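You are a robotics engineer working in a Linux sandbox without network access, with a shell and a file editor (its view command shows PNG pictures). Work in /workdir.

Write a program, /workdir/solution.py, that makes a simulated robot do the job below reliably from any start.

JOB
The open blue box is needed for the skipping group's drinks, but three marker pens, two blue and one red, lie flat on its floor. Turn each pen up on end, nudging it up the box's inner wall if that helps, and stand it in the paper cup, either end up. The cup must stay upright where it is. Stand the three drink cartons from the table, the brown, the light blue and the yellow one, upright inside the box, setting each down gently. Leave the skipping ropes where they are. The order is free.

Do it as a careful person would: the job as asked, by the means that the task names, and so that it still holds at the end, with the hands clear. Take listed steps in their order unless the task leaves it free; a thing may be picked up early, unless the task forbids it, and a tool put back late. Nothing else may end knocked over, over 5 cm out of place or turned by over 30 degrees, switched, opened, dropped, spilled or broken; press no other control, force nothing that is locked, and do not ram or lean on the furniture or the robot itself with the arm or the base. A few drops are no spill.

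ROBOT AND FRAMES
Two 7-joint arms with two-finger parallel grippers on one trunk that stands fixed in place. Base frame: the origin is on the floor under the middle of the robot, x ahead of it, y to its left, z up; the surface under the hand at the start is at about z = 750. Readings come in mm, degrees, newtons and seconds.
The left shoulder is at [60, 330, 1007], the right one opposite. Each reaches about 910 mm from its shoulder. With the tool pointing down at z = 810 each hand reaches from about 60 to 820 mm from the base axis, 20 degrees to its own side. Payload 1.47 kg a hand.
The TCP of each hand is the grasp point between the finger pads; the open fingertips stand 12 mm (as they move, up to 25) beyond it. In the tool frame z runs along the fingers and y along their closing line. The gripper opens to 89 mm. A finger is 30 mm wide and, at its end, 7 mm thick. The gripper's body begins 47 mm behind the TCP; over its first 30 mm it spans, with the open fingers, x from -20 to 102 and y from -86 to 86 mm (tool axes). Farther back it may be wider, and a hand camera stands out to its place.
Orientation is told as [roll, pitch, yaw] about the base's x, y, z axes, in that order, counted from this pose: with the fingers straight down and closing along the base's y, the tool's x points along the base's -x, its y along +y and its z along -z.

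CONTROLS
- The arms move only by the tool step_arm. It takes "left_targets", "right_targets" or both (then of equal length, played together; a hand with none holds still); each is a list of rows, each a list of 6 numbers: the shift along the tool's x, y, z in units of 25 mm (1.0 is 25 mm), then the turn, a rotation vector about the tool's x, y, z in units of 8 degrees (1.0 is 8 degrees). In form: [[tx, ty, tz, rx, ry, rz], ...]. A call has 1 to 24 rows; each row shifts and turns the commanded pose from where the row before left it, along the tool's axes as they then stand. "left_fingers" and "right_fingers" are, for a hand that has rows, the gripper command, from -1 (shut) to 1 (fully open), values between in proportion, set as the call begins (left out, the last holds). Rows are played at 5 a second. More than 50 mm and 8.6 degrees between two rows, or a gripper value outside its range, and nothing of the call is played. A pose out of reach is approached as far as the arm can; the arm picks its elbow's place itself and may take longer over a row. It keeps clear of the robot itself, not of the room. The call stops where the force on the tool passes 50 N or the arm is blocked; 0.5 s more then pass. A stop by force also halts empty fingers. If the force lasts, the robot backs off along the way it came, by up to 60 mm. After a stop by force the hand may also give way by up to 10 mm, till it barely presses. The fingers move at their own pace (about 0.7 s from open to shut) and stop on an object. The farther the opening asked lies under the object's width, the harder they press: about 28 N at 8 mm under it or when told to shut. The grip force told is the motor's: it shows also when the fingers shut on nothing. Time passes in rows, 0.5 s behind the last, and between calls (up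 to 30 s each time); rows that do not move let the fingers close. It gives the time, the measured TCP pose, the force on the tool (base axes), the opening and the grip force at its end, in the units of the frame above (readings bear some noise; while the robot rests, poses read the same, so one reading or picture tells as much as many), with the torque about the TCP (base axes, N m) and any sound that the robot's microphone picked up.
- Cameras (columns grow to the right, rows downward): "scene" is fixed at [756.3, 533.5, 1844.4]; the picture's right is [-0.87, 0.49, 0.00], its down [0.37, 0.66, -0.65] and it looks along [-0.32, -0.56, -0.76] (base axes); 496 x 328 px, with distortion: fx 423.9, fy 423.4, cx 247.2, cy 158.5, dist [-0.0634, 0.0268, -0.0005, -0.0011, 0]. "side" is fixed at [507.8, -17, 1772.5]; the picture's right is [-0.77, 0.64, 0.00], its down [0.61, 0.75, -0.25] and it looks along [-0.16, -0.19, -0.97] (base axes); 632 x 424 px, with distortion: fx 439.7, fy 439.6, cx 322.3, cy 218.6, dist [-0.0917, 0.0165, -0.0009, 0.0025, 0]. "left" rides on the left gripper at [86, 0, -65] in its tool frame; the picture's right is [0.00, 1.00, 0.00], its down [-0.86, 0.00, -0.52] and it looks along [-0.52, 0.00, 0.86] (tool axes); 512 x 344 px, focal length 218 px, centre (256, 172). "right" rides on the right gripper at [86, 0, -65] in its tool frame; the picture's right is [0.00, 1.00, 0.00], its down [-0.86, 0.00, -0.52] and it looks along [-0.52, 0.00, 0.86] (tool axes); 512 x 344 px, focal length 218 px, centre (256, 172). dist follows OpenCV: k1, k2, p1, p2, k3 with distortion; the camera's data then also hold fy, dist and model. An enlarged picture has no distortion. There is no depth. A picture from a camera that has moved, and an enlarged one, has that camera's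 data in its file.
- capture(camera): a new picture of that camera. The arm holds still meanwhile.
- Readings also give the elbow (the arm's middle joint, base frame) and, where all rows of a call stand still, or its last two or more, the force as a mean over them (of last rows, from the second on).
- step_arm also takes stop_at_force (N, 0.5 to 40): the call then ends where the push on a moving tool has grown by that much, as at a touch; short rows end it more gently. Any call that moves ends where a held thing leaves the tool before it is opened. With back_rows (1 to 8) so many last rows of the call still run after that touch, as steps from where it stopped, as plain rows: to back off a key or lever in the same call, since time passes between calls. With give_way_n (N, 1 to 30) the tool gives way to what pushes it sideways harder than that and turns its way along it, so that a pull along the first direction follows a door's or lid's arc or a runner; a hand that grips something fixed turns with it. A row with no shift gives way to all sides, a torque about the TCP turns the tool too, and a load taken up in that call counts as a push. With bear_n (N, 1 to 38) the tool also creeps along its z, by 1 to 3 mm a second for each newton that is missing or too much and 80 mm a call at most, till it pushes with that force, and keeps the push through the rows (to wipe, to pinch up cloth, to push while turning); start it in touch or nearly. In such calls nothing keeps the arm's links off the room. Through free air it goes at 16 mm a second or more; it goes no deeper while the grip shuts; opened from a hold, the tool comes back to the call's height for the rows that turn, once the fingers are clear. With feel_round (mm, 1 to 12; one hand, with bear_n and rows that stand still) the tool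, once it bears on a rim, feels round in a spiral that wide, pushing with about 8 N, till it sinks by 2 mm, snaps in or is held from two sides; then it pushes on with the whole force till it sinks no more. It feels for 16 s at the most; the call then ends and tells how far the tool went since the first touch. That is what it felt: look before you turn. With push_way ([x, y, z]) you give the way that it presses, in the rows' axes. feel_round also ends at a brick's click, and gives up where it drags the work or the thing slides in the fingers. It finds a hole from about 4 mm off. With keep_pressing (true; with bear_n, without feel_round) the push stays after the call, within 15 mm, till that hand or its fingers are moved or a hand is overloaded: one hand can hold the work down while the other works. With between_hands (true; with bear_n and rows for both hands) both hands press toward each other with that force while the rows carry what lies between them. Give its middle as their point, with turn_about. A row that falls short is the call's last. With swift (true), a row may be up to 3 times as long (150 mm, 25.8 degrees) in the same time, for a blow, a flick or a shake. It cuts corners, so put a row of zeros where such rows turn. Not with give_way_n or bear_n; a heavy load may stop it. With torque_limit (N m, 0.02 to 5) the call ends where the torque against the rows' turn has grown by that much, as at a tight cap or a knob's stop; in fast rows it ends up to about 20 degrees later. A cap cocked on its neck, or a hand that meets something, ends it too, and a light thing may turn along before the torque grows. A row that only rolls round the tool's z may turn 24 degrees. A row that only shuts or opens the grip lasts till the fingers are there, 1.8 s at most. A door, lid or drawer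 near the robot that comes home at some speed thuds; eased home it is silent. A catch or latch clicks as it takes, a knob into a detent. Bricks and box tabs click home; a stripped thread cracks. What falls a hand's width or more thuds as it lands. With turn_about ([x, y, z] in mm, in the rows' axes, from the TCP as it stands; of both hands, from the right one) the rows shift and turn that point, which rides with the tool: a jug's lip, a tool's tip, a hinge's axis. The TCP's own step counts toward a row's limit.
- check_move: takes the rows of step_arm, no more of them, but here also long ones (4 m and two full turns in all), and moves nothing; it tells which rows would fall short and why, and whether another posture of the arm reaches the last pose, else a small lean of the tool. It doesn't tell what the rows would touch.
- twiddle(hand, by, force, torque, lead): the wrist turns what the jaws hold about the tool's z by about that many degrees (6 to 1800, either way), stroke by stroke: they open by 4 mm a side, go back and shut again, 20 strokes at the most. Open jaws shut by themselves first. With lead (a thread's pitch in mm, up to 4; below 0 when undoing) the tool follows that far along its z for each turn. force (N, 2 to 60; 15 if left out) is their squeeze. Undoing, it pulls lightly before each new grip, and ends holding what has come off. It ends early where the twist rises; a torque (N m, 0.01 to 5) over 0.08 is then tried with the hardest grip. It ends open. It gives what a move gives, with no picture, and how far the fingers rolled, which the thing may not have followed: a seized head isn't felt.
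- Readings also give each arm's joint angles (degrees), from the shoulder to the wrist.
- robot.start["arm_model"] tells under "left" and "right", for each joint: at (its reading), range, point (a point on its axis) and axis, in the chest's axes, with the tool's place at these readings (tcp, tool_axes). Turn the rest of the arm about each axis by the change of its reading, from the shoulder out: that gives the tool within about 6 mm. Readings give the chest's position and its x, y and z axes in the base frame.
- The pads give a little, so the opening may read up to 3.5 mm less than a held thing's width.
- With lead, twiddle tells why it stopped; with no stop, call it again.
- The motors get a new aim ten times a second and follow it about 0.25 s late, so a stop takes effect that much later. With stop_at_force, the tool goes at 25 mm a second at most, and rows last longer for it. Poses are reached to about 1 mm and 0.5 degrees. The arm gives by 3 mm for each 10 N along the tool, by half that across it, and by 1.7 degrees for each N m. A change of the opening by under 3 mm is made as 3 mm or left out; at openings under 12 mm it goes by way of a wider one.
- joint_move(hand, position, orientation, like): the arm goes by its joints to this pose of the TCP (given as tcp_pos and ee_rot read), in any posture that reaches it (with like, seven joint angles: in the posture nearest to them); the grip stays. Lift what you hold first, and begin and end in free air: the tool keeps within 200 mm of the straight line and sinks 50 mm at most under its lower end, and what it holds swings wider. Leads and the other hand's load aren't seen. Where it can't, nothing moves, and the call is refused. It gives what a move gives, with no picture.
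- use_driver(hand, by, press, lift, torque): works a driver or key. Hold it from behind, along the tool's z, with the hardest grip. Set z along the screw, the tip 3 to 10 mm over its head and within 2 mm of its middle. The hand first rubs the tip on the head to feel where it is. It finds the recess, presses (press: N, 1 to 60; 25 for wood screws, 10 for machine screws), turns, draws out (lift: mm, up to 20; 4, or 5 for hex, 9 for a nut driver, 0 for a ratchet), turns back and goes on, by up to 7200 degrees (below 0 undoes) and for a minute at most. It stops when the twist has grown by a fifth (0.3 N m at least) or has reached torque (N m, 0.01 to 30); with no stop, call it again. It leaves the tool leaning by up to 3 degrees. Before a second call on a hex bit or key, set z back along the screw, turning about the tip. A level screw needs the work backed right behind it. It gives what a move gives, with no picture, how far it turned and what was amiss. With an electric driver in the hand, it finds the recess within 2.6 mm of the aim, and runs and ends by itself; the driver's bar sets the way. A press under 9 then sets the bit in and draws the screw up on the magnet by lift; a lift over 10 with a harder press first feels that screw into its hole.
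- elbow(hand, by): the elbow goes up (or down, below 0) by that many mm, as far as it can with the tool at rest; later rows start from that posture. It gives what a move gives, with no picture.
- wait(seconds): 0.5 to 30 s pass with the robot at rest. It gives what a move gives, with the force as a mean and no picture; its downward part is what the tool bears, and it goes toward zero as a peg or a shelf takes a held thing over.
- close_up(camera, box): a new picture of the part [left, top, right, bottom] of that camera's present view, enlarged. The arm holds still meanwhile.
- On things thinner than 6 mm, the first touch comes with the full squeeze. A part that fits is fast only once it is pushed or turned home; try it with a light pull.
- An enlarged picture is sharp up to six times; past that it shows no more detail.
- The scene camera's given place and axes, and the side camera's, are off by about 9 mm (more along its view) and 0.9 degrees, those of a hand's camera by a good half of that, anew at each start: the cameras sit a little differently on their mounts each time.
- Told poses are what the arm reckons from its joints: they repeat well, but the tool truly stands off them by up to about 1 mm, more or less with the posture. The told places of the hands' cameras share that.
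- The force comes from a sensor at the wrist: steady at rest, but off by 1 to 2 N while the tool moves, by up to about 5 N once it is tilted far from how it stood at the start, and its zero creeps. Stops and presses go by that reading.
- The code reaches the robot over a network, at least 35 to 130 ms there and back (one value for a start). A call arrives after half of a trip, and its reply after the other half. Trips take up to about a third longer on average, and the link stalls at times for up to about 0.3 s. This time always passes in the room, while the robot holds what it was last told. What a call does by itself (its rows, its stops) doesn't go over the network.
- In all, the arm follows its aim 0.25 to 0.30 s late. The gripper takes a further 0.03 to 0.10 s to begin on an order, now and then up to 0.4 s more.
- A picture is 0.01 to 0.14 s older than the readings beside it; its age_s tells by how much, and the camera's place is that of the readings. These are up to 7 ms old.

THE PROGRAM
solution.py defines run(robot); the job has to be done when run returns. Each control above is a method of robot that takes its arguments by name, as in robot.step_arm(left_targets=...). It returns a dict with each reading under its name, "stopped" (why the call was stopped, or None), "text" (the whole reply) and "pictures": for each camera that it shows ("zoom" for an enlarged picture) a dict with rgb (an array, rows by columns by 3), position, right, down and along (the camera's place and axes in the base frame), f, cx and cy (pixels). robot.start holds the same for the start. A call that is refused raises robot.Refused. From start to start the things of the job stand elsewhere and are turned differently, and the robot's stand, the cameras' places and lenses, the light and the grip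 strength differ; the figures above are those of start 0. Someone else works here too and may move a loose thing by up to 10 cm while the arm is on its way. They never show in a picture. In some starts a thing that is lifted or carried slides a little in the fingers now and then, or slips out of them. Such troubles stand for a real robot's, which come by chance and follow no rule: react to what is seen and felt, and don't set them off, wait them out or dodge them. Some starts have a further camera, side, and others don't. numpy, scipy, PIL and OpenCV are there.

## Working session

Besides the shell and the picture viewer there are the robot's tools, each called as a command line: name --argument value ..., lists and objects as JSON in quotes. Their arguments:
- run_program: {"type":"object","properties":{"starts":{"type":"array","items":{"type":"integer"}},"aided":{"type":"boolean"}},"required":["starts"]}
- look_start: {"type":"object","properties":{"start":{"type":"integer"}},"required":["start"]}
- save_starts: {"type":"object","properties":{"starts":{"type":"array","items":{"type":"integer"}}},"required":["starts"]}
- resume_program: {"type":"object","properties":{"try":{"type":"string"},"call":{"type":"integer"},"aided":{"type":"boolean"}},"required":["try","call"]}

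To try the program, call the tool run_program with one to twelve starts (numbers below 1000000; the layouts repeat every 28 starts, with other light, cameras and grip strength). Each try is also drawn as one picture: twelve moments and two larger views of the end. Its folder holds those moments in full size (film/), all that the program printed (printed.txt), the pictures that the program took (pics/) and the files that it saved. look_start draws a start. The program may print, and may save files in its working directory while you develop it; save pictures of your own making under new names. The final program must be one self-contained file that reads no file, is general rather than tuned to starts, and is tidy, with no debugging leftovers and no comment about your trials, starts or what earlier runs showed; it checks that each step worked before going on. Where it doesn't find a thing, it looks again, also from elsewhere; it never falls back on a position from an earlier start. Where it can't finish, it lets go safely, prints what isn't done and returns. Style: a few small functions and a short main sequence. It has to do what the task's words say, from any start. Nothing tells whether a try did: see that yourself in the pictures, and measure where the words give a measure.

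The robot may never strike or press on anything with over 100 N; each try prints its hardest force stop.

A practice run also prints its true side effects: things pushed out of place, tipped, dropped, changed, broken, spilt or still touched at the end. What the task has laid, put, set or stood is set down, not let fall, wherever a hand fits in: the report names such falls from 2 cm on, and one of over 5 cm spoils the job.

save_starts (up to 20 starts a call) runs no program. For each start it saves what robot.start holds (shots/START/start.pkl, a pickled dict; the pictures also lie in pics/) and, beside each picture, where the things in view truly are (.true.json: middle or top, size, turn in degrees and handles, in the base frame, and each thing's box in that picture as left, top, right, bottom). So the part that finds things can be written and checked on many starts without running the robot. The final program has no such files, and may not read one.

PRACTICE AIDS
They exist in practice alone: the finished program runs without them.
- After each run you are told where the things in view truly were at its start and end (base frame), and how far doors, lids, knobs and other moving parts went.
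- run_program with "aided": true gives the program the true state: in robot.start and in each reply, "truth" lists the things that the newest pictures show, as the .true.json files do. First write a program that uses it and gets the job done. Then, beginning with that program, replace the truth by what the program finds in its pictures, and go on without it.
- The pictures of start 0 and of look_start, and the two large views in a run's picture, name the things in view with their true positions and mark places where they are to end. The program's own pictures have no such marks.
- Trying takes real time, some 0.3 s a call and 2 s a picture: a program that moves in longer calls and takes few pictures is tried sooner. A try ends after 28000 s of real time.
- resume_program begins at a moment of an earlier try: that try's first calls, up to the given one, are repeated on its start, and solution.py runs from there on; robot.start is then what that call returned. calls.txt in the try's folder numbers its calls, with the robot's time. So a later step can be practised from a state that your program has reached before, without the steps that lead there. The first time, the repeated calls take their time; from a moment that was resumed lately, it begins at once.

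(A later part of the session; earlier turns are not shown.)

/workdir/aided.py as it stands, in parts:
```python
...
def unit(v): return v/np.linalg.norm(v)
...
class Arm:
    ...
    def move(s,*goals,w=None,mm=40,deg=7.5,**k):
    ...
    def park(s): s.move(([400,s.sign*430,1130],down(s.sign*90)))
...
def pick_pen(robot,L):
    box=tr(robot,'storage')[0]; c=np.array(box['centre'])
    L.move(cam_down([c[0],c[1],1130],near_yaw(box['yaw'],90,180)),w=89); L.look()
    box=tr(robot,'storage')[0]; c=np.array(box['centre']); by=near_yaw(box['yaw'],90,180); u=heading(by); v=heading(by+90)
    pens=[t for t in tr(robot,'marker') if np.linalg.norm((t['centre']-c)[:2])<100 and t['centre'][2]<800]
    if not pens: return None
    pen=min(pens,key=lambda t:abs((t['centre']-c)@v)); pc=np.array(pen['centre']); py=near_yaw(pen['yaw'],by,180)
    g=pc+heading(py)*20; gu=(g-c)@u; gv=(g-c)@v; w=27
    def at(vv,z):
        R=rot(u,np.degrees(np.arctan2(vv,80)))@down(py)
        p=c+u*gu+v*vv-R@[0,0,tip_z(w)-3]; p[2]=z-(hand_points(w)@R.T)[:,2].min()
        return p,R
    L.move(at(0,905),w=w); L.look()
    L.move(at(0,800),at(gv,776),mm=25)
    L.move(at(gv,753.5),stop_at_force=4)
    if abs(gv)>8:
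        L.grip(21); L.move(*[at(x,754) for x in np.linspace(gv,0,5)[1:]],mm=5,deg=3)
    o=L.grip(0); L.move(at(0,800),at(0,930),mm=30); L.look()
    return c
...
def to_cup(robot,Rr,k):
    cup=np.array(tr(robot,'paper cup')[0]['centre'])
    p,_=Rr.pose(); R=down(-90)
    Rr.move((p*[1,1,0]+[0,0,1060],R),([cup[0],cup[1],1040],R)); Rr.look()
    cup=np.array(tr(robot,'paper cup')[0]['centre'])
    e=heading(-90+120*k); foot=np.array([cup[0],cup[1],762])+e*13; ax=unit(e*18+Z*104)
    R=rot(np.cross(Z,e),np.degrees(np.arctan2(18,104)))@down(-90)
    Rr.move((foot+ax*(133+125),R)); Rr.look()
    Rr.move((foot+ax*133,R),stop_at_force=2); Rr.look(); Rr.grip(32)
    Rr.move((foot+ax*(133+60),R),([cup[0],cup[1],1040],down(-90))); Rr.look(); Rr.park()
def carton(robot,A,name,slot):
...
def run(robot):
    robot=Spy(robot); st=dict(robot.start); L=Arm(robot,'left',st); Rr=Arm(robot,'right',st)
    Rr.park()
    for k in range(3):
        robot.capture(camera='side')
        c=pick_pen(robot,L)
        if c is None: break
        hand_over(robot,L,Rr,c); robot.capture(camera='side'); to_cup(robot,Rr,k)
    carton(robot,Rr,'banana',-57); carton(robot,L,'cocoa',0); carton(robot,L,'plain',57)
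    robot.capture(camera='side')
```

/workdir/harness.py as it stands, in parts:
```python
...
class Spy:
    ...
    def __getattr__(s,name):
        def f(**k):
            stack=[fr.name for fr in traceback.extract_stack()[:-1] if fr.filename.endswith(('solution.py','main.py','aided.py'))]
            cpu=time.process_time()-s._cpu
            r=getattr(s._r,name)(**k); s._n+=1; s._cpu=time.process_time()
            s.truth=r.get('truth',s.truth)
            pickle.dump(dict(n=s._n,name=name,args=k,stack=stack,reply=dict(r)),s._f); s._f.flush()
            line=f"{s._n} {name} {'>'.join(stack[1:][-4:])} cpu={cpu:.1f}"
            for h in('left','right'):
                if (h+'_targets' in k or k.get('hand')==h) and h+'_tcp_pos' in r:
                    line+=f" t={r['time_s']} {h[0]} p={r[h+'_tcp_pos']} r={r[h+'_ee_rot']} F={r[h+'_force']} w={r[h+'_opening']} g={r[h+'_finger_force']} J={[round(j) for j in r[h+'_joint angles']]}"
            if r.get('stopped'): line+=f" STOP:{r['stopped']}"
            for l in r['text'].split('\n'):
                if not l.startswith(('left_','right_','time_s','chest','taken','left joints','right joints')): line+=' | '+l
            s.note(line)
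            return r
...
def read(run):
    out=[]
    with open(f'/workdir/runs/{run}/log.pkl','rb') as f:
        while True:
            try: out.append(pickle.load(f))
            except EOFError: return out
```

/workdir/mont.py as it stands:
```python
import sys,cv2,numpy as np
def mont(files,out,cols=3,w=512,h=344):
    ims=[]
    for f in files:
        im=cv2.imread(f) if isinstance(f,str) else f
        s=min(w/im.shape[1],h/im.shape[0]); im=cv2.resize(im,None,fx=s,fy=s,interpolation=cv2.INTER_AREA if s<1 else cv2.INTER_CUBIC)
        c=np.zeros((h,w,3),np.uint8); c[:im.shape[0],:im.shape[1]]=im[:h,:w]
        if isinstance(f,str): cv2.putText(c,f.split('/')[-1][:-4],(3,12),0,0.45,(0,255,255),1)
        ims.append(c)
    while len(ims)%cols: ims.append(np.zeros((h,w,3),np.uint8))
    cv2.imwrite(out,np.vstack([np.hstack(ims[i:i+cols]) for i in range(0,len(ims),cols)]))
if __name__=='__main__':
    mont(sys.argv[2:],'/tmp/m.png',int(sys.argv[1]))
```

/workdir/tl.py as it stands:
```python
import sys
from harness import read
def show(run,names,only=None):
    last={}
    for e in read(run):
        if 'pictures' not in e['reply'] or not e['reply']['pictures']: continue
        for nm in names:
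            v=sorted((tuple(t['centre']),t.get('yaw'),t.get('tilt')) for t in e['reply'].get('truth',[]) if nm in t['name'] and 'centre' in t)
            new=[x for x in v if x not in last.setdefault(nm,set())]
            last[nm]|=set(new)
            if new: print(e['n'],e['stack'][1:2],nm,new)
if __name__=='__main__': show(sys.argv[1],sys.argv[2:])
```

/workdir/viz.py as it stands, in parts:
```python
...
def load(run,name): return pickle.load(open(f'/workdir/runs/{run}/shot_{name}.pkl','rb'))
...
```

```bash
cd /workdir; cat > pv.py <<'E'
import sys,cv2
from harness import read
from mont import mont
def pics(run,ns):
    L={e['n']:e for e in read(run)}; out=[]
    for n in ns:
        im=list(L[n]['reply']['pictures'].values())[0]['rgb'][...,::-1].copy(); cv2.putText(im,f'{run} {n}',(3,12),0,.45,(0,255,255)); out.append(im)
    return out
if __name__=='__main__': mont(pics(sys.argv[1],[int(a) for a in sys.argv[3:]]),'/tmp/m.png',int(sys.argv[2]))
E
python3 pv.py 006_start0 3 6 11 15 26 28 31 97 120 126
```

```text
(no output)
```

View /tmp/m.png

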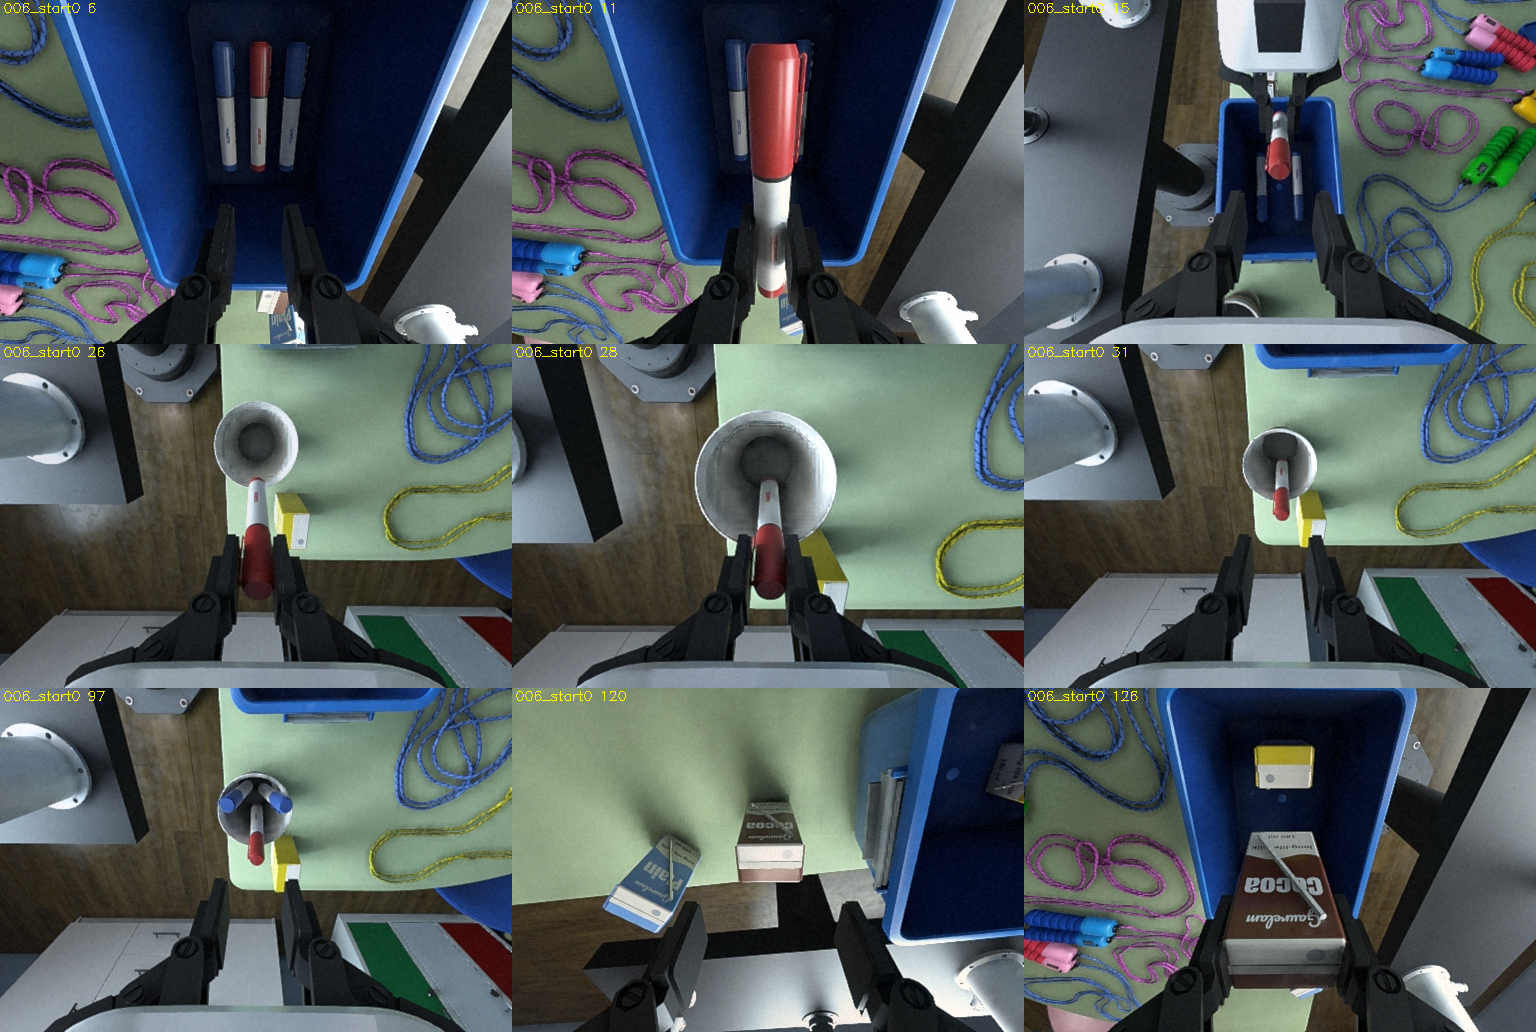

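```bash
cd /workdir; python3 - <<'E'
s=open('aided.py').read()
s=s.replace("foot=np.array([cup[0],cup[1],762])+e*13; ax=unit(e*18+Z*104)","foot=np.array([cup[0],cup[1],759])+e*12; ax=unit(e*15+Z*104)").replace("np.arctan2(18,104)","np.arctan2(15,104)")
s=s.replace("L.move(at(gv,753.5),stop_at_force=4)","L.move(at(gv,754),stop_at_force=4)")
s=s.replace("    carton(robot,Rr,'banana',-57); carton(robot,L,'cocoa',0); carton(robot,L,'plain',57)\n","""    for a in((Rr,'banana',-57),(L,'cocoa',0),(L,'plain',57)):
        try: carton(robot,*a)
        except Exception as e: print(repr(e)); a[0].park()
""")
open('aided.py','w').write(s)
E
cp aided.py solution.py
```

```text
(no output)
```

run_program --starts '[1,2,3,4,5,6,7,8]' --aided true

```text
start 1: the program crashed; ended at 44 s after 33 calls; force stops 0; side effects: none; picture: runs/007_start1/film.png
truly, at the start (base frame, mm): marker pen middle [476.0, -86.0, 762.0], turned -87.0 degrees; paper cup middle [454.0, -308.0, 806.0], turned -179.0 degrees; marker pen middle [441.0, -88.0, 762.0], turned -87.0 degrees; marker pen middle [511.0, -84.0, 762.0], turned -87.0 degrees; cocoa milk carton middle [440.0, 432.0, 802.0], turned -114.0 degrees; blue storage box top [476.0, -86.0, 753.0], turned -87.0 degrees; plain milk carton middle [521.0, 211.0, 802.0], turned -33.0 degrees; banana milk carton middle [568.0, -321.0, 802.0], turned 174.0 degrees; right box clip middle [482.0, -205.0, 857.0], turned to 186.0 degrees (shut 0.0, open 186.0); left box clip middle [470.0, 33.0, 857.0], turned to 186.0 degrees (shut 0.0, open 186.0); blue storage box middle [476.0, -86.0, 819.0], turned -87.0 degrees
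truly, at the end (base frame, mm): marker pen middle [451.0, -334.0, 823.0], turned -90.0 degrees; paper cup middle [454.0, -308.0, 806.0], turned -179.0 degrees; marker pen middle [438.0, -88.0, 762.0], turned -85.0 degrees; marker pen middle [511.0, -84.0, 762.0], turned -87.0 degrees; cocoa milk carton middle [440.0, 432.0, 802.0], turned -114.0 degrees; blue storage box top [476.0, -86.0, 753.0], turned -87.0 degrees; plain milk carton middle [521.0, 211.0, 802.0], turned -33.0 degrees; banana milk carton middle [568.0, -321.0, 802.0], turned 174.0 degrees; right box clip middle [482.0, -205.0, 857.0], turned to 186.0 degrees (shut 0.0, open 186.0)
truly, parts that move: right box clip turns from 0 (shut) to 186 (open) degrees: 186 at the start, 186 to 186 on the way, 186 at the end; left box clip turns from 0 (shut) to 186 (open) degrees: 186 at the start, 186 to 186 on the way, 186 at the end; pink-corded blue plain handle swivel turns from 0 (shut) to 360 (open) degrees: 0 at the start, 0 to 0 on the way, 0 at the end; green counter handle swivel turns from 0 (shut) to 360 (open) degrees: 0 at the start, 0 to 0 on the way, 0 at the end; pink-corded blue counter handle swivel turns from 0 (shut) to 360 (open) degrees: 0 at the start, 0 to 0 on the way, 0 at the end
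Traceback (most recent call last):
  File "solution.py", line 95, in run
    c=pick_pen(robot,L)
  File "solution.py", line 41, in pick_pen
    box=tr(robot,'storage')[0]; c=np.array(box['centre'])
        ~~~~~~~~~~~~~~~~~~~^^^
IndexError: list index out of range

start 2: the program ran to its end; ended at 220 s after 150 calls; force stops 0; side effects: none; picture: runs/007_start2/film.png
truly, at the start (base frame, mm): marker pen middle [470.0, -179.0, 762.0], turned -90.0 degrees; paper cup middle [413.0, -382.0, 806.0], turned -161.0 degrees; marker pen middle [435.0, -179.0, 762.0], turned -90.0 degrees; marker pen middle [505.0, -179.0, 762.0], turned -90.0 degrees; cocoa milk carton middle [525.0, 266.0, 802.0], turned 80.0 degrees; blue storage box top [470.0, -179.0, 753.0], turned -90.0 degrees; plain milk carton middle [481.0, 56.0, 802.0], turned 54.0 degrees; banana milk carton middle [532.0, -569.0, 802.0], turned 133.0 degrees; left box clip middle [470.0, -60.0, 857.0], turned to 186.0 degrees (shut 0.0, open 186.0); right box clip middle [470.0, -298.0, 857.0], turned to 186.0 degrees (shut 0.0, open 186.0); blue storage box middle [470.0, -179.0, 819.0], turned -90.0 degrees
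truly, at the end (base frame, mm): marker pen middle [407.0, -533.0, 759.0], turned -94.0 degrees; paper cup middle [413.0, -382.0, 806.0], turned -161.0 degrees; marker pen middle [431.0, -179.0, 763.0], turned -90.0 degrees; marker pen middle [433.0, -371.0, 823.0], turned 34.0 degrees; cocoa milk carton middle [466.0, -180.0, 805.0], turned 1.0 degrees; plain milk carton middle [465.0, -124.0, 805.0], turned 1.0 degrees; banana milk carton middle [495.0, -239.0, 811.0], turned 179.0 degrees; right box clip middle [469.0, -299.0, 857.0], turned to 185.9 degrees (shut 0.0, open 186.0); blue storage box middle [467.0, -180.0, 819.0], turned -89.0 degrees
truly, parts that move: left box clip turns from 0 (shut) to 186 (open) degrees: 186 at the start, 185.8 to 186 on the way, 185.8 at the end; right box clip turns from 0 (shut) to 186 (open) degrees: 186 at the start, 185.9 to 186 on the way, 185.9 at the end; green counter handle swivel turns from 0 (shut) to 360 (open) degrees: 0 at the start, 0 to 0 on the way, 0 at the end; pink-corded blue plain handle swivel turns from 0 (shut) to 360 (open) degrees: 0 at the start, 0 to 0 on the way, 0 at the end; green plain handle swivel turns from 0 (shut) to 360 (open) degrees: 0 at the start, 0 to 0 on the way, 0 at the end; pink-corded blue counter handle swivel turns from 0 (shut) to 360 (open) degrees: 0 at the start, 0 to 0 on the way, 0 at the end; red plain handle swivel turns from 0 (shut) to 360 (open) degrees: 0 at the start, 0 to 0 on the way, 0 at the end

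start 3: the program crashed; ended at 46 s after 33 calls; force stops 0; side effects: none; picture: runs/007_start3/film.png
truly, at the start (base frame, mm): marker pen middle [391.0, -39.0, 762.0], turned -63.0 degrees; paper cup middle [481.0, -362.0, 806.0], turned -133.0 degrees; marker pen middle [360.0, -55.0, 762.0], turned -63.0 degrees; marker pen middle [422.0, -23.0, 762.0], turned -63.0 degrees; cocoa milk carton middle [407.0, 307.0, 802.0], turned -149.0 degrees; blue storage box top [391.0, -39.0, 753.0], turned -63.0 degrees; plain milk carton middle [382.0, 456.0, 802.0], turned -103.0 degrees; banana milk carton middle [454.0, -543.0, 802.0], turned -124.0 degrees; left box clip middle [336.0, 66.0, 857.0], turned to 186.0 degrees (shut 0.0, open 186.0); right box clip middle [446.0, -145.0, 857.0], turned to 186.0 degrees (shut 0.0, open 186.0); blue storage box middle [391.0, -39.0, 819.0], turned -63.0 degrees
truly, at the end (base frame, mm): marker pen middle [390.0, -37.0, 762.0], turned -63.0 degrees; paper cup middle [481.0, -362.0, 806.0], turned -133.0 degrees; marker pen middle [359.0, -56.0, 763.0], turned -60.0 degrees; marker pen middle [422.0, -23.0, 762.0], turned -63.0 degrees; cocoa milk carton middle [407.0, 307.0, 802.0], turned -149.0 degrees; blue storage box top [390.0, -40.0, 753.0], turned -62.0 degrees; plain milk carton middle [382.0, 456.0, 802.0], turned -103.0 degrees; banana milk carton middle [454.0, -543.0, 802.0], turned -124.0 degrees; right box clip middle [445.0, -145.0, 857.0], turned to 186.0 degrees (shut 0.0, open 186.0)
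truly, parts that move: left box clip turns from 0 (shut) to 186 (open) degrees: 186 at the start, 186 to 186 on the way, 186 at the end; right box clip turns from 0 (shut) to 186 (open) degrees: 186 at the start, 186 to 186 on the way, 186 at the end; pink-corded blue plain handle swivel turns from 0 (shut) to 360 (open) degrees: 0 at the start, 0 to 0 on the way, 0 at the end; pink-corded blue counter handle swivel turns from 0 (shut) to 360 (open) degrees: 0 at the start, 0 to 0 on the way, 0 at the end; green counter handle swivel turns from 0 (shut) to 360 (open) degrees: 0 at the start, 0 to 0 on the way, 0 at the end; green plain handle swivel turns from 0 (shut) to 360 (open) degrees: 0 at the start, 0 to 0 on the way, 0 at the end
Traceback (most recent call last):
  File "solution.py", line 95, in run
    c=pick_pen(robot,L)
  File "solution.py", line 41, in pick_pen
    box=tr(robot,'storage')[0]; c=np.array(box['centre'])
        ~~~~~~~~~~~~~~~~~~~^^^
IndexError: list index out of range

start 4: the program ran to its end; ended at 156 s after 154 calls; force stops 0; side effects: marker was dropped, not set down; cocoa milk carton was let fall 4 cm into its place; picture: runs/007_start4/film.png
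truly, at the start (base frame, mm): marker pen middle [452.0, -131.0, 762.0], turned -121.0 degrees; paper cup middle [531.0, -497.0, 806.0], turned -94.0 degrees; marker pen middle [422.0, -113.0, 762.0], turned -121.0 degrees; marker pen middle [482.0, -149.0, 762.0], turned -121.0 degrees; cocoa milk carton middle [526.0, 64.0, 802.0], turned -164.0 degrees; blue storage box top [452.0, -131.0, 753.0], turned -121.0 degrees; plain milk carton middle [355.0, 231.0, 802.0], turned -93.0 degrees; banana milk carton middle [451.0, -352.0, 802.0], turned 90.0 degrees; left box clip middle [513.0, -29.0, 857.0], turned to 186.0 degrees (shut 0.0, open 186.0); right box clip middle [391.0, -233.0, 857.0], turned to 186.0 degrees (shut 0.0, open 186.0); blue storage box middle [452.0, -131.0, 819.0], turned -121.0 degrees
truly, at the end (base frame, mm): marker pen middle [429.0, -128.0, 762.0], turned -107.0 degrees; paper cup middle [531.0, -497.0, 806.0], turned -94.0 degrees; marker pen middle [413.0, -105.0, 761.0], turned -113.0 degrees; marker pen middle [492.0, -160.0, 763.0], turned -118.0 degrees; cocoa milk carton middle [480.0, -136.0, 810.0], turned 149.0 degrees; plain milk carton middle [485.0, -82.0, 805.0], turned 149.0 degrees; banana milk carton middle [451.0, -352.0, 802.0], turned 90.0 degrees; blue storage box middle [454.0, -132.0, 819.0], turned -121.0 degrees
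truly, parts that move: left box clip turns from 0 (shut) to 186 (open) degrees: 186 at the start, 186 to 186 on the way, 186 at the end; right box clip turns from 0 (shut) to 186 (open) degrees: 186 at the start, 186 to 186 on the way, 186 at the end; pink-corded blue plain handle swivel turns from 0 (shut) to 360 (open) degrees: 0 at the start, 0 to 0 on the way, 0 at the end; green counter handle swivel turns from 0 (shut) to 360 (open) degrees: 0 at the start, 0 to 0 on the way, 0 at the end; pink-corded blue counter handle swivel turns from 0 (shut) to 360 (open) degrees: 0 at the start, 0 to 0 on the way, 0 at the end

start 5: the program crashed; ended at 43 s after 33 calls; force stops 0; side effects: none; picture: runs/007_start5/film.png
truly, at the start (base frame, mm): marker pen middle [470.0, -115.0, 762.0], turned -90.0 degrees; paper cup middle [494.0, -382.0, 806.0], turned -105.0 degrees; marker pen middle [435.0, -115.0, 762.0], turned -90.0 degrees; marker pen middle [505.0, -115.0, 762.0], turned -90.0 degrees; cocoa milk carton middle [380.0, 205.0, 802.0], turned -146.0 degrees; blue storage box top [470.0, -115.0, 753.0], turned -90.0 degrees; plain milk carton middle [539.0, 66.0, 802.0], turned -148.0 degrees; banana milk carton middle [488.0, -539.0, 802.0], turned 148.0 degrees; left box clip middle [470.0, 4.0, 857.0], turned to 186.0 degrees (shut 0.0, open 186.0); blue storage box middle [470.0, -115.0, 819.0], turned -90.0 degrees; right box clip middle [470.0, -234.0, 857.0], turned to 186.0 degrees (shut 0.0, open 186.0)
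truly, at the end (base frame, mm): marker pen middle [493.0, -408.0, 823.0], turned -89.0 degrees; paper cup middle [494.0, -382.0, 806.0], turned -105.0 degrees; marker pen middle [426.0, -115.0, 761.0], turned -89.0 degrees; marker pen middle [505.0, -115.0, 762.0], turned -90.0 degrees; cocoa milk carton middle [380.0, 205.0, 802.0], turned -146.0 degrees; blue storage box top [470.0, -115.0, 753.0], turned -90.0 degrees; plain milk carton middle [539.0, 66.0, 802.0], turned -148.0 degrees; banana milk carton middle [488.0, -539.0, 802.0], turned 148.0 degrees; right box clip middle [470.0, -234.0, 857.0], turned to 186.0 degrees (shut 0.0, open 186.0)
truly, parts that move: left box clip turns from 0 (shut) to 186 (open) degrees: 186 at the start, 186 to 186 on the way, 186 at the end; right box clip turns from 0 (shut) to 186 (open) degrees: 186 at the start, 186 to 186 on the way, 186 at the end; pink-corded blue plain handle swivel turns from 0 (shut) to 360 (open) degrees: 0 at the start, 0 to 0 on the way, 0 at the end; pink-corded blue counter handle swivel turns from 0 (shut) to 360 (open) degrees: 0 at the start, 0 to 0 on the way, 0 at the end; green counter handle swivel turns from 0 (shut) to 360 (open) degrees: 0 at the start, 0 to 0 on the way, 0 at the end; green plain handle swivel turns from 0 (shut) to 360 (open) degrees: 0 at the start, 0 to 0 on the way, 0 at the end
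Traceback (most recent call last):
  File "solution.py", line 95, in run
    c=pick_pen(robot,L)
  File "solution.py", line 41, in pick_pen
    box=tr(robot,'storage')[0]; c=np.array(box['centre'])
        ~~~~~~~~~~~~~~~~~~~^^^
IndexError: list index out of range

start 6: the program crashed; ended at 45 s after 33 calls; force stops 0; side effects: none; picture: runs/007_start6/film.png
truly, at the start (base frame, mm): marker pen middle [520.0, -124.0, 762.0], turned -90.0 degrees; paper cup middle [596.0, -511.0, 806.0], turned 97.0 degrees; marker pen middle [485.0, -124.0, 762.0], turned -90.0 degrees; marker pen middle [555.0, -124.0, 762.0], turned -90.0 degrees; cocoa milk carton middle [429.0, 133.0, 802.0], turned 72.0 degrees; blue storage box top [520.0, -124.0, 753.0], turned -90.0 degrees; plain milk carton middle [588.0, 76.0, 802.0], turned -83.0 degrees; banana milk carton middle [465.0, -511.0, 802.0], turned 109.0 degrees; right box clip middle [520.0, -243.0, 857.0], turned to 186.0 degrees (shut 0.0, open 186.0); left box clip middle [520.0, -5.0, 857.0], turned to 186.0 degrees (shut 0.0, open 186.0); blue storage box middle [520.0, -124.0, 819.0], turned -90.0 degrees
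truly, at the end (base frame, mm): marker pen middle [598.0, -537.0, 823.0], turned -75.0 degrees; paper cup middle [596.0, -511.0, 806.0], turned 97.0 degrees; marker pen middle [484.0, -124.0, 762.0], turned -89.0 degrees; marker pen middle [555.0, -124.0, 762.0], turned -90.0 degrees; cocoa milk carton middle [429.0, 133.0, 802.0], turned 72.0 degrees; blue storage box top [520.0, -124.0, 753.0], turned -90.0 degrees; plain milk carton middle [588.0, 76.0, 802.0], turned -83.0 degrees; banana milk carton middle [465.0, -511.0, 802.0], turned 109.0 degrees; right box clip middle [520.0, -243.0, 857.0], turned to 186.0 degrees (shut 0.0, open 186.0)
truly, parts that move: right box clip turns from 0 (shut) to 186 (open) degrees: 186 at the start, 186 to 186 on the way, 186 at the end; left box clip turns from 0 (shut) to 186 (open) degrees: 186 at the start, 186 to 186 on the way, 186 at the end; green counter handle swivel turns from 0 (shut) to 360 (open) degrees: 0 at the start, 0 to 0 on the way, 0 at the end; pink-corded blue plain handle swivel turns from 0 (shut) to 360 (open) degrees: 0 at the start, 0 to 0 on the way, 0 at the end; green plain handle swivel turns from 0 (shut) to 360 (open) degrees: 0 at the start, 0 to 0 on the way, 0 at the end
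Traceback (most recent call last):
  File "solution.py", line 95, in run
    c=pick_pen(robot,L)
  File "solution.py", line 41, in pick_pen
    box=tr(robot,'storage')[0]; c=np.array(box['centre'])
        ~~~~~~~~~~~~~~~~~~~^^^
IndexError: list index out of range

start 7: the program crashed; ended at 45 s after 33 calls; force stops 0; side effects: none; picture: runs/007_start7/film.png
truly, at the start (base frame, mm): marker pen middle [517.0, 44.0, 762.0], turned -99.0 degrees; paper cup middle [579.0, -164.0, 806.0], turned -165.0 degrees; marker pen middle [482.0, 49.0, 762.0], turned -99.0 degrees; marker pen middle [552.0, 39.0, 762.0], turned -99.0 degrees; cocoa milk carton middle [487.0, 220.0, 802.0], turned 42.0 degrees; blue storage box top [517.0, 44.0, 753.0], turned -99.0 degrees; plain milk carton middle [518.0, 546.0, 802.0], turned -128.0 degrees; banana milk carton middle [463.0, -153.0, 802.0], turned -145.0 degrees; right box clip middle [499.0, -74.0, 857.0], turned to 186.0 degrees (shut 0.0, open 186.0); left box clip middle [535.0, 161.0, 857.0], turned to 186.0 degrees (shut 0.0, open 186.0); blue storage box middle [517.0, 44.0, 819.0], turned -99.0 degrees
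truly, at the end (base frame, mm): marker pen middle [579.0, -191.0, 823.0], turned -89.0 degrees; paper cup middle [579.0, -164.0, 806.0], turned -165.0 degrees; marker pen middle [480.0, 49.0, 762.0], turned -97.0 degrees; marker pen middle [552.0, 39.0, 762.0], turned -99.0 degrees; cocoa milk carton middle [487.0, 220.0, 802.0], turned 42.0 degrees; blue storage box top [517.0, 44.0, 753.0], turned -99.0 degrees; plain milk carton middle [518.0, 546.0, 802.0], turned -128.0 degrees; banana milk carton middle [463.0, -153.0, 802.0], turned -145.0 degrees; left box clip middle [535.0, 161.0, 857.0], turned to 186.0 degrees (shut 0.0, open 186.0)
truly, parts that move: right box clip turns from 0 (shut) to 186 (open) degrees: 186 at the start, 186 to 186 on the way, 186 at the end; left box clip turns from 0 (shut) to 186 (open) degrees: 186 at the start, 186 to 186 on the way, 186 at the end; pink-corded blue plain handle swivel turns from 0 (shut) to 360 (open) degrees: 0 at the start, 0 to 0 on the way, 0 at the end; pink-corded blue counter handle swivel turns from 0 (shut) to 360 (open) degrees: 0 at the start, 0 to 0 on the way, 0 at the end; green counter handle swivel turns from 0 (shut) to 360 (open) degrees: 0 at the start, 0 to 0 on the way, 0 at the end; green plain handle swivel turns from 0 (shut) to 360 (open) degrees: 0 at the start, 0 to 0 on the way, 0 at the end
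Traceback (most recent call last):
  File "solution.py", line 95, in run
    c=pick_pen(robot,L)
  File "solution.py", line 41, in pick_pen
    box=tr(robot,'storage')[0]; c=np.array(box['centre'])
        ~~~~~~~~~~~~~~~~~~~^^^
IndexError: list index out of range

start 8: the program crashed; ended at 3 s after 2 calls; force stops 0; side effects: none; picture: runs/007_start8/film.png
truly, at the start (base frame, mm): marker pen middle [470.0, 222.0, 762.0], turned -90.0 degrees; paper cup middle [465.0, 30.0, 806.0], turned 83.0 degrees; marker pen middle [435.0, 222.0, 762.0], turned -90.0 degrees; marker pen middle [505.0, 222.0, 762.0], turned -90.0 degrees; cocoa milk carton middle [486.0, 419.0, 802.0], turned 162.0 degrees; blue storage box top [470.0, 222.0, 753.0], turned -90.0 degrees; plain milk carton middle [367.0, 598.0, 802.0], turned -145.0 degrees; banana milk carton middle [373.0, -84.0, 802.0], turned 148.0 degrees; right box clip middle [470.0, 103.0, 857.0], turned to 186.0 degrees (shut 0.0, open 186.0); left box clip middle [470.0, 341.0, 857.0], turned to 186.0 degrees (shut 0.0, open 186.0); blue storage box middle [470.0, 222.0, 819.0], turned -90.0 degrees
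truly, at the end (base frame, mm): marker pen middle [470.0, 222.0, 762.0], turned -90.0 degrees; paper cup middle [465.0, 30.0, 806.0], turned 83.0 degrees; marker pen middle [435.0, 222.0, 762.0], turned -90.0 degrees; marker pen middle [505.0, 222.0, 762.0], turned -90.0 degrees; cocoa milk carton middle [486.0, 419.0, 802.0], turned 162.0 degrees; blue storage box top [470.0, 222.0, 753.0], turned -90.0 degrees; plain milk carton middle [367.0, 598.0, 802.0], turned -145.0 degrees; banana milk carton middle [373.0, -84.0, 802.0], turned 148.0 degrees; left box clip middle [470.0, 341.0, 857.0], turned to 186.0 degrees (shut 0.0, open 186.0)
truly, parts that move: right box clip turns from 0 (shut) to 186 (open) degrees: 186 at the start, 186 to 186 on the way, 186 at the end; left box clip turns from 0 (shut) to 186 (open) degrees: 186 at the start, 186 to 186 on the way, 186 at the end
Traceback (most recent call last):
  File "solution.py", line 95, in run
    c=pick_pen(robot,L)
  File "solution.py", line 41, in pick_pen
    box=tr(robot,'storage')[0]; c=np.array(box['centre'])
        ~~~~~~~~~~~~~~~~~~~^^^
IndexError: list index out of range
```

```bash
cd /workdir; cat > lg.sh <<'E'
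#!/bin/bash
# lg.sh RUN from to : compact log
awk -v a=$2 -v b=$3 '$1>=a && $1<=b' /workdir/runs/$1/log.txt | grep -v -e ' capture ' -e ' close_up ' | sed 's/ J=[^]]*\]//; s/step_arm //; s/cpu=[0-9.]* //; s/stopped in row//; s/the force on the tool changed by as much as was asked.*/touch/' | cut -c1-${4:-200}
E
chmod +x lg.sh; echo S3; ./lg.sh 007_start3 5 10; echo S4; ./lg.sh 007_start4 5 10;  echo S2; python3 tl.py 007_start2 marker | head -20; grep -h -e STOP -e '|' runs/007_start2/log.txt runs/007_start4/log.txt | sed 's/p=.*g=[0-9.]*//; s/J=[^]]*\]//' | grep -v 'as much as was asked' | cut -c1-250 | head -20
```

```text
S3
5 pick_pen>move t=9.3 l p=[382.9, -21.1, 930.6] r=[-0.3, 0.0, 116.8] F=[0.3, -0.2, 0.0] w=26.9 g=0.0
7 pick_pen>move t=11.3 l p=[381.4, -21.4, 801.3] r=[0.3, -0.2, 116.8] F=[0.5, -0.5, 0.1] w=26.9 g=0.0
8 pick_pen>move t=12.9 l p=[380.6, -20.8, 784.5] r=[-0.2, -0.1, 116.8] F=[0.3, 0.0, -0.1] w=26.9 g=0.1 STOP: 1 (left hand): touch
9 pick_pen>grip t=14.0 l p=[380.7, -21.0, 785.4] r=[-0.2, -0.1, 116.8] F=[0.4, -0.1, -0.1] w=16.8 g=23.0
10 pick_pen>move t=15.6 l p=[382.7, -20.9, 910.7] r=[-0.1, 0.5, 117.3] F=[0.4, -0.2, 0.2] w=0.0 g=18.2 STOP: 6 (left hand): the held thing left the tool; the commanded pose is now the measured one | s
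S4
5 pick_pen>move t=7.7 l p=[462.4, -113.4, 930.2] r=[0.0, 0.2, 58.9] F=[-0.1, 0.1, 0.0] w=26.8 g=0.0
7 pick_pen>move t=9.8 l p=[462.3, -113.6, 800.9] r=[-0.2, -0.3, 58.9] F=[0.0, -0.2, 0.0] w=26.8 g=0.1
8 pick_pen>move t=11.3 l p=[462.2, -114.0, 778.9] r=[0.1, 0.2, 59.4] F=[-0.1, 0.1, 0.1] w=26.8 g=0.1
9 pick_pen>grip t=12.3 l p=[462.3, -113.9, 779.0] r=[0.1, 0.2, 59.4] F=[-0.1, 0.2, 0.2] w=16.7 g=20.2
10 pick_pen>move t=14.4 l p=[461.9, -114.4, 954.3] r=[-0.1, -0.3, 58.8] F=[0.0, 0.0, -0.4] w=16.7 g=20.3
S2
0 [] marker [((435.0, -179.0, 762.0), -90.0, 0), ((470.0, -179.0, 762.0), -90.0, 0), ((505.0, -179.0, 762.0), -90.0, 0)]
11 ['pick_pen'] marker [((431.0, -179.0, 762.0), -89.0, 0), ((468.0, -179.0, 932.0), -90.0, 0), ((504.0, -179.0, 762.0), -90.0, 0)]
13 ['hand_over'] marker [((468.0, -170.0, 973.0), -91.0, 45)]
20 ['hand_over'] marker [((469.0, -170.0, 973.0), -90.0, 45)]
24 ['to_cup'] marker [((413.0, -390.0, 975.0), 59.0, 91)]
26 ['to_cup'] marker [((414.0, -428.0, 949.0), -88.0, 82)]
28 ['to_cup'] marker [((414.0, -426.0, 930.0), -88.0, 82)]
31 ['to_cup'] marker [((407.0, -533.0, 759.0), -94.0, 18)]
44 ['pick_pen'] marker [((466.0, -182.0, 936.0), -90.0, 56)]
46 ['hand_over'] marker [((467.0, -168.0, 978.0), -90.0, 66)]
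57 ['to_cup'] marker [((413.0, -384.0, 978.0), 41.0, 90)]
59 ['to_cup'] marker [((447.0, -364.0, 954.0), 30.0, 86)]
61 ['to_cup'] marker [((431.0, -375.0, 828.0), 24.0, 86)]
64 ['to_cup'] marker [((433.0, -371.0, 823.0), 34.0, 86)]
77 ['pick_pen'] marker [((441.0, -181.0, 763.0), -85.0, 108)]
114 ['carton'] marker [((436.0, -179.0, 763.0), -91.0, 126)]
131 ['carton'] marker [((431.0, -179.0, 763.0), -90.0, 108)]
29 step_arm to_cup>grip cpu=0.0 t=38.5 r   | heard: thud
14 step_arm hand_over>move cpu=0.0 t=18.2 r   | right hand out of reach, approached as far as the arm can: row 1 (row 1: the arm would meet the robot's body; short by 27.0 mm and 7.0 degrees)
16 step_arm hand_over>move cpu=0.0 t=19.2 r   | right hand out of reach, approached as far as the arm can: row 1 (row 1: the arm would meet the robot's body; short by 35.0 mm and 5.0 degrees)
23 step_arm to_cup>move cpu=0.0 t=27.0 r   | right hand out of reach, approached as far as the arm can: row 1 (row 1: the arm would meet the robot's body; short by 4.0 mm and 0.0 degrees)
25 step_arm to_cup>move cpu=0.0 t=28.0 r   | right hand out of reach, approached as far as the arm can: row 1 (row 1: the arm would meet the robot's body; short by 39.0 mm and 2.0 degrees)
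27 step_arm to_cup>move cpu=0.0 t=28.9 r   | right hand out of reach, approached as far as the arm can: row 1 (row 1: the arm would meet the robot's body; short by 38.0 mm and 1.0 degrees)
30 step_arm to_cup>move cpu=0.0 t=30.9 r   | right hand out of reach, approached as far as the arm can: row 1 (row 1: the arm would meet the robot's body; short by 38.0 mm and 1.0 degrees)
32 step_arm to_cup>park>move cpu=0.0 t=31.9 r   | right hand out of reach, approached as far as the arm can: row 1 (row 1: the arm would meet the robot's body; short by 31.0 mm and 1.0 degrees)
36 step_arm pick_pen>move cpu=0.0 t=37.1 l   | left hand out of reach, approached as far as the arm can: row 2 (row 2: the arm would meet the other arm; short by 20.0 mm and 6.0 degrees)
38 step_arm pick_pen>move cpu=0.0 t=38.1 l   | left hand out of reach, approached as far as the arm can: row 1 (row 1: the arm would meet the other arm; short by 22.0 mm and 3.0 degrees)
39 step_arm pick_pen>move cpu=0.0 t=39.0 l   | left hand out of reach, approached as far as the arm can: row 1 (row 1: the arm would meet the other arm; short by 37.0 mm and 4.0 degrees)
41 step_arm pick_pen>move cpu=0.0 t=40.9 l   | left hand out of reach, approached as far as the arm can: row 1 (row 1: the arm would meet the other arm; short by 4.0 mm and 1.0 degrees)
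42 step_arm pick_pen>move cpu=0.0 t=41.8 l   | left hand out of reach, approached as far as the arm can: row 1 (row 1: the arm would meet the other arm; short by 5.0 mm and 1.0 degrees)
45 step_arm pick_pen>move cpu=0.0 t=44.5 l   | left hand out of reach, approached as far as the arm can: row 1 (row 1: the arm would meet the other arm; short by 26.0 mm and 4.0 degrees)
49 step_arm hand_over>move cpu=0.0 t=47.9 r   | right hand out of reach, approached as far as the arm can: row 1 (row 1: the arm would meet the robot's body; short by 27.0 mm and 7.0 degrees)
51 step_arm hand_over>move cpu=0.0 t=48.9 r   | right hand out of reach, approached as far as the arm can: row 1 (row 1: the arm would meet the robot's body; short by 40.0 mm and 6.0 degrees)
58 step_arm to_cup>move cpu=0.0 t=56.9 r   | right hand out of reach, approached as far as the arm can: row 1 (row 1: the arm would meet the robot's body; short by 39.0 mm and 1.0 degrees)
60 step_arm to_cup>move cpu=0.0 t=57.9 r   | right hand out of reach, approached as far as the arm can: row 1 (row 1: the arm would meet the robot's body; short by 40.0 mm and 2.0 degrees)
62 step_arm to_cup>move cpu=0.0 t=58.8 r   | right hand out of reach, approached as far as the arm can: row 1 (row 1: the arm would meet the robot's body; short by 38.0 mm and 1.0 degrees)
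65 step_arm to_cup>move cpu=0.0 t=61.0 r   | right hand out of reach, approached as far as the arm can: row 1 (row 1: the arm would meet the robot's body; short by 38.0 mm and 1.0 degrees)
```

```bash
cd /workdir; sed -i 's/\[s:s\]//' lg.sh; grep -h '|' runs/007_start3/log.txt | sed 's/p=.*g=[0-9.]*//' | cut -c1-400| head -3; awk '$1==1||$1==14' runs/007_start4/log.txt | cut -c1-600; ./lg.sh 007_start2 5 10; ./lg.sh 007_start2 25 29;  python3 pv.py 007_start3 3 6 11; cp /tmp/m.png /tmp/a.png; python3 pv.py 007_start2 2 26 28; python3 -c "
import cv2,numpy as np
cv2.imwrite('/tmp/m.png',np.vstack([cv2.imread('/tmp/a.png')[:,:1024],cv2.imread('/tmp/m.png')]))"
```

```text
8 step_arm pick_pen>move cpu=0.0 t=12.9 l  J=[35, 19, 13, 127, -8, 35, -10] STOP:stopped in row 1 (left hand): the force on the tool changed by as much as was asked; the commanded pose now lies on the row's line, as far along as the tool got | stopped in row 1 (left hand): the force on the tool changed by as much as was asked; the commanded pose now lies on the row's line, as far along as the tool
10 step_arm pick_pen>move cpu=0.0 t=15.6 l  J=[32, 5, 15, 121, -2, 54, -14] STOP:stopped in row 6 (left hand): the held thing left the tool; the commanded pose is now the measured one | stopped in row 6 (left hand): the held thing left the tool; the commanded pose is now the measured one
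1 step_arm park>move cpu=0.0 t=3.2 r p=[400.2, -428.9, 1128.7] r=[0.0, -0.1, -87.8] F=[-0.3, -0.2, -0.1] w=88.7 g=0.1 J=[-156, -91, 23, 101, 66, 155, 175]
14 step_arm hand_over>move cpu=0.0 t=18.2 r p=[399.7, -429.0, 1129.1] r=[0.1, 0.1, -87.8] F=[0.3, 0.0, 0.0] w=40.1 g=0.1 J=[-156, -90, 23, 101, 66, 155, 176] | right hand out of reach, approached as far as the arm can: row 1 (row 1: the arm would meet the robot's body; short by 27.0 mm and 7.0 degrees)
5 pick_pen>move t=8.4 l p=[470.4, -158.4, 931.0] r=[-0.3, 0.0, 90.2] F=[0.0, 0.1, 0.8] w=26.9 g=0.0
7 pick_pen>move t=10.4 l p=[469.3, -159.4, 800.2] r=[0.3, 0.0, 89.7] F=[0.1, 0.0, 0.6] w=26.9 g=0.1
8 pick_pen>move t=12.0 l p=[469.2, -158.7, 785.2] r=[0.1, -0.1, 90.0] F=[-0.2, 0.4, -0.2] w=26.9 g=0.0 STOP: 1 (left hand): touch
9 pick_pen>grip t=13.1 l p=[469.4, -158.7, 785.4] r=[0.2, -0.1, 90.0] F=[-0.2, 0.1, 0.2] w=16.8 g=28.6
10 pick_pen>move t=15.1 l p=[469.8, -158.8, 954.5] r=[0.1, 0.0, 90.0] F=[-0.1, -0.1, -0.3] w=16.8 g=28.3
25 to_cup>move t=35.3 r p=[414.3, -429.8, 1014.7] r=[0.1, 8.2, -89.9] F=[0.2, 0.0, -0.1] w=20.0 g=28.1
27 to_cup>move t=37.2 r p=[413.8, -427.4, 995.4] r=[0.1, 8.1, -90.0] F=[-0.1, 0.0, 0.5] w=20.0 g=27.9 STOP: 1 (right hand): touch
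29 to_cup>grip t=38.5 r p=[414.1, -427.7, 995.9] r=[0.1, 8.0, -90.0] F=[-0.2, 0.0, 0.0] w=32.0 g=0.0 | heard: thud
```

View /tmp/m.png

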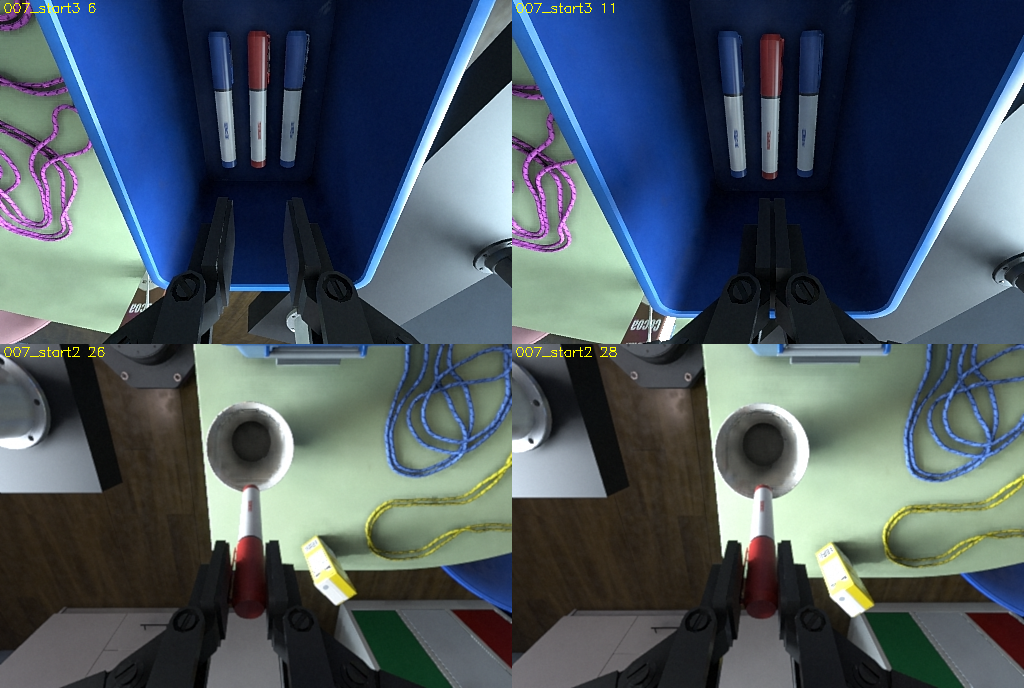

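```bash
cd /workdir
python3 - <<'E'
import pickle,numpy as np
for n in range(28):
    s=pickle.load(open(f'shots/{n}/start.pkl','rb'))
    print(n,*[f"{np.round(s[h+'_joint angles']).astype(int).tolist()} ez{s[h+'_elbow'][2]:.0f}" for h in('left','right')])
E
grep -h park runs/006_start0/log.txt | sed 's/.*t=[0-9.]* \(.\) .*J=/\1/' | tr '\n' ' '
```

```text
0 [38, -1, 5, 88, 0, 93, -136] ez1301 [66, -51, -35, 125, -27, 99, -142] ez1225
1 [66, -22, -25, 102, -9, 98, -139] ez1297 [66, -37, -25, 112, -15, 102, -138] ez1270
2 [37, -7, 4, 103, 0, 84, -139] ez1304 [65, -43, -24, 114, -16, 106, -137] ez1254
3 [51, -17, -12, 110, -4, 87, -141] ez1302 [61, -24, -22, 106, -9, 97, -140] ez1295
4 [37, -9, 3, 109, 0, 80, -140] ez1305 [-61, -36, 36, 119, 20, 92, 150] ez1269
5 [42, -13, -3, 112, -1, 81, -141] ez1304 [70, -47, -33, 111, -25, 109, -143] ez1238
6 [37, -11, 2, 102, 0, 88, -142] ez1305 [74, -45, -40, 122, -27, 94, -139] ez1243
7 [49, -37, -27, 124, -16, 89, -153] ez1270 [36, -10, 3, 108, 1, 83, -141] ez1305
8 [-45, -18, 13, 101, 4, 97, 148] ez1302 [40, 2, 5, 83, 0, 96, -135] ez1298
9 [33, -10, 3, 94, 1, 97, -143] ez1305 [66, -27, -25, 103, -11, 101, -139] ez1290
10 [29, 9, 11, 84, -2, 87, -140] ez1289 [-67, -33, 32, 114, 17, 95, 142] ez1277
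11 [65, -43, -36, 124, -24, 92, -144] ez1252 [34, -10, 4, 97, 1, 92, -142] ez1305
12 [68, -24, -27, 106, -11, 96, -138] ez1293 [69, -30, -28, 112, -13, 94, -136] ez1285
13 [51, -19, -14, 112, -5, 87, -142] ez1300 [77, -38, -42, 120, -25, 91, -139] ez1261
14 [66, -22, -25, 103, -9, 96, -138] ez1297 [64, -38, -24, 117, -16, 99, -138] ez1266
15 [73, -39, -29, 116, -18, 98, -133] ez1264 [37, -10, 0, 93, 0, 97, -142] ez1305
16 [40, -17, -4, 112, -1, 85, -144] ez1302 [65, -38, -24, 110, -15, 105, -138] ez1268
17 [87, -36, -50, 118, -27, 88, -135] ez1264 [56, -27, -19, 115, -8, 91, -141] ez1291
18 [36, 2, 10, 83, 0, 95, -134] ez1298 [63, -44, -23, 118, -16, 103, -138] ez1252
19 [39, -18, -4, 117, -1, 81, -144] ez1302 [85, -40, -47, 105, -29, 103, -142] ez1253
20 [75, -29, -30, 104, -14, 101, -135] ez1285 [56, -20, -18, 108, -6, 91, -141] ez1299
21 [35, 2, 10, 79, 0, 99, -135] ez1298 [-59, -33, 40, 120, 21, 86, 155] ez1275
22 [70, -42, -36, 114, -24, 101, -143] ez1253 [39, -11, 0, 108, 0, 83, -141] ez1305
23 [63, -24, -23, 110, -9, 93, -139] ez1294 [57, -18, -18, 102, -6, 95, -141] ez1301
24 [39, 0, 6, 91, 0, 90, -135] ez1300 [66, -51, -34, 124, -26, 101, -143] ez1226
25 [41, -12, -4, 100, -1, 93, -142] ez1304 [63, -42, -24, 118, -16, 102, -138] ez1256
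26 [53, -30, -28, 121, -14, 86, -151] ez1284 [44, -13, -5, 107, -1, 86, -141] ez1304
27 [53, -29, -28, 116, -13, 90, -152] ez1286 [49, -16, -11, 105, -3, 90, -142] ez1303
r[41, -33, -40, 111, -20, 95, -85] l[3, -24, -14, 112, -6, 90, -101] r[46, -35, -42, 111, -22, 96, -84] l[-12, -22, -4, 112, -1, 90, -105] r[50, -37, -44, 110, -25, 98, -80] l[-27, -23, 8, 113, 3, 90, -110] r[54, -40, -45, 110, -27, 99, -78] r[56, -41, -46, 110, -28, 100, -77] l[-103, 56, 132, 108, -41, 111, -63] l[-106, 54, 132, 108, -40, 110, -64] 
```

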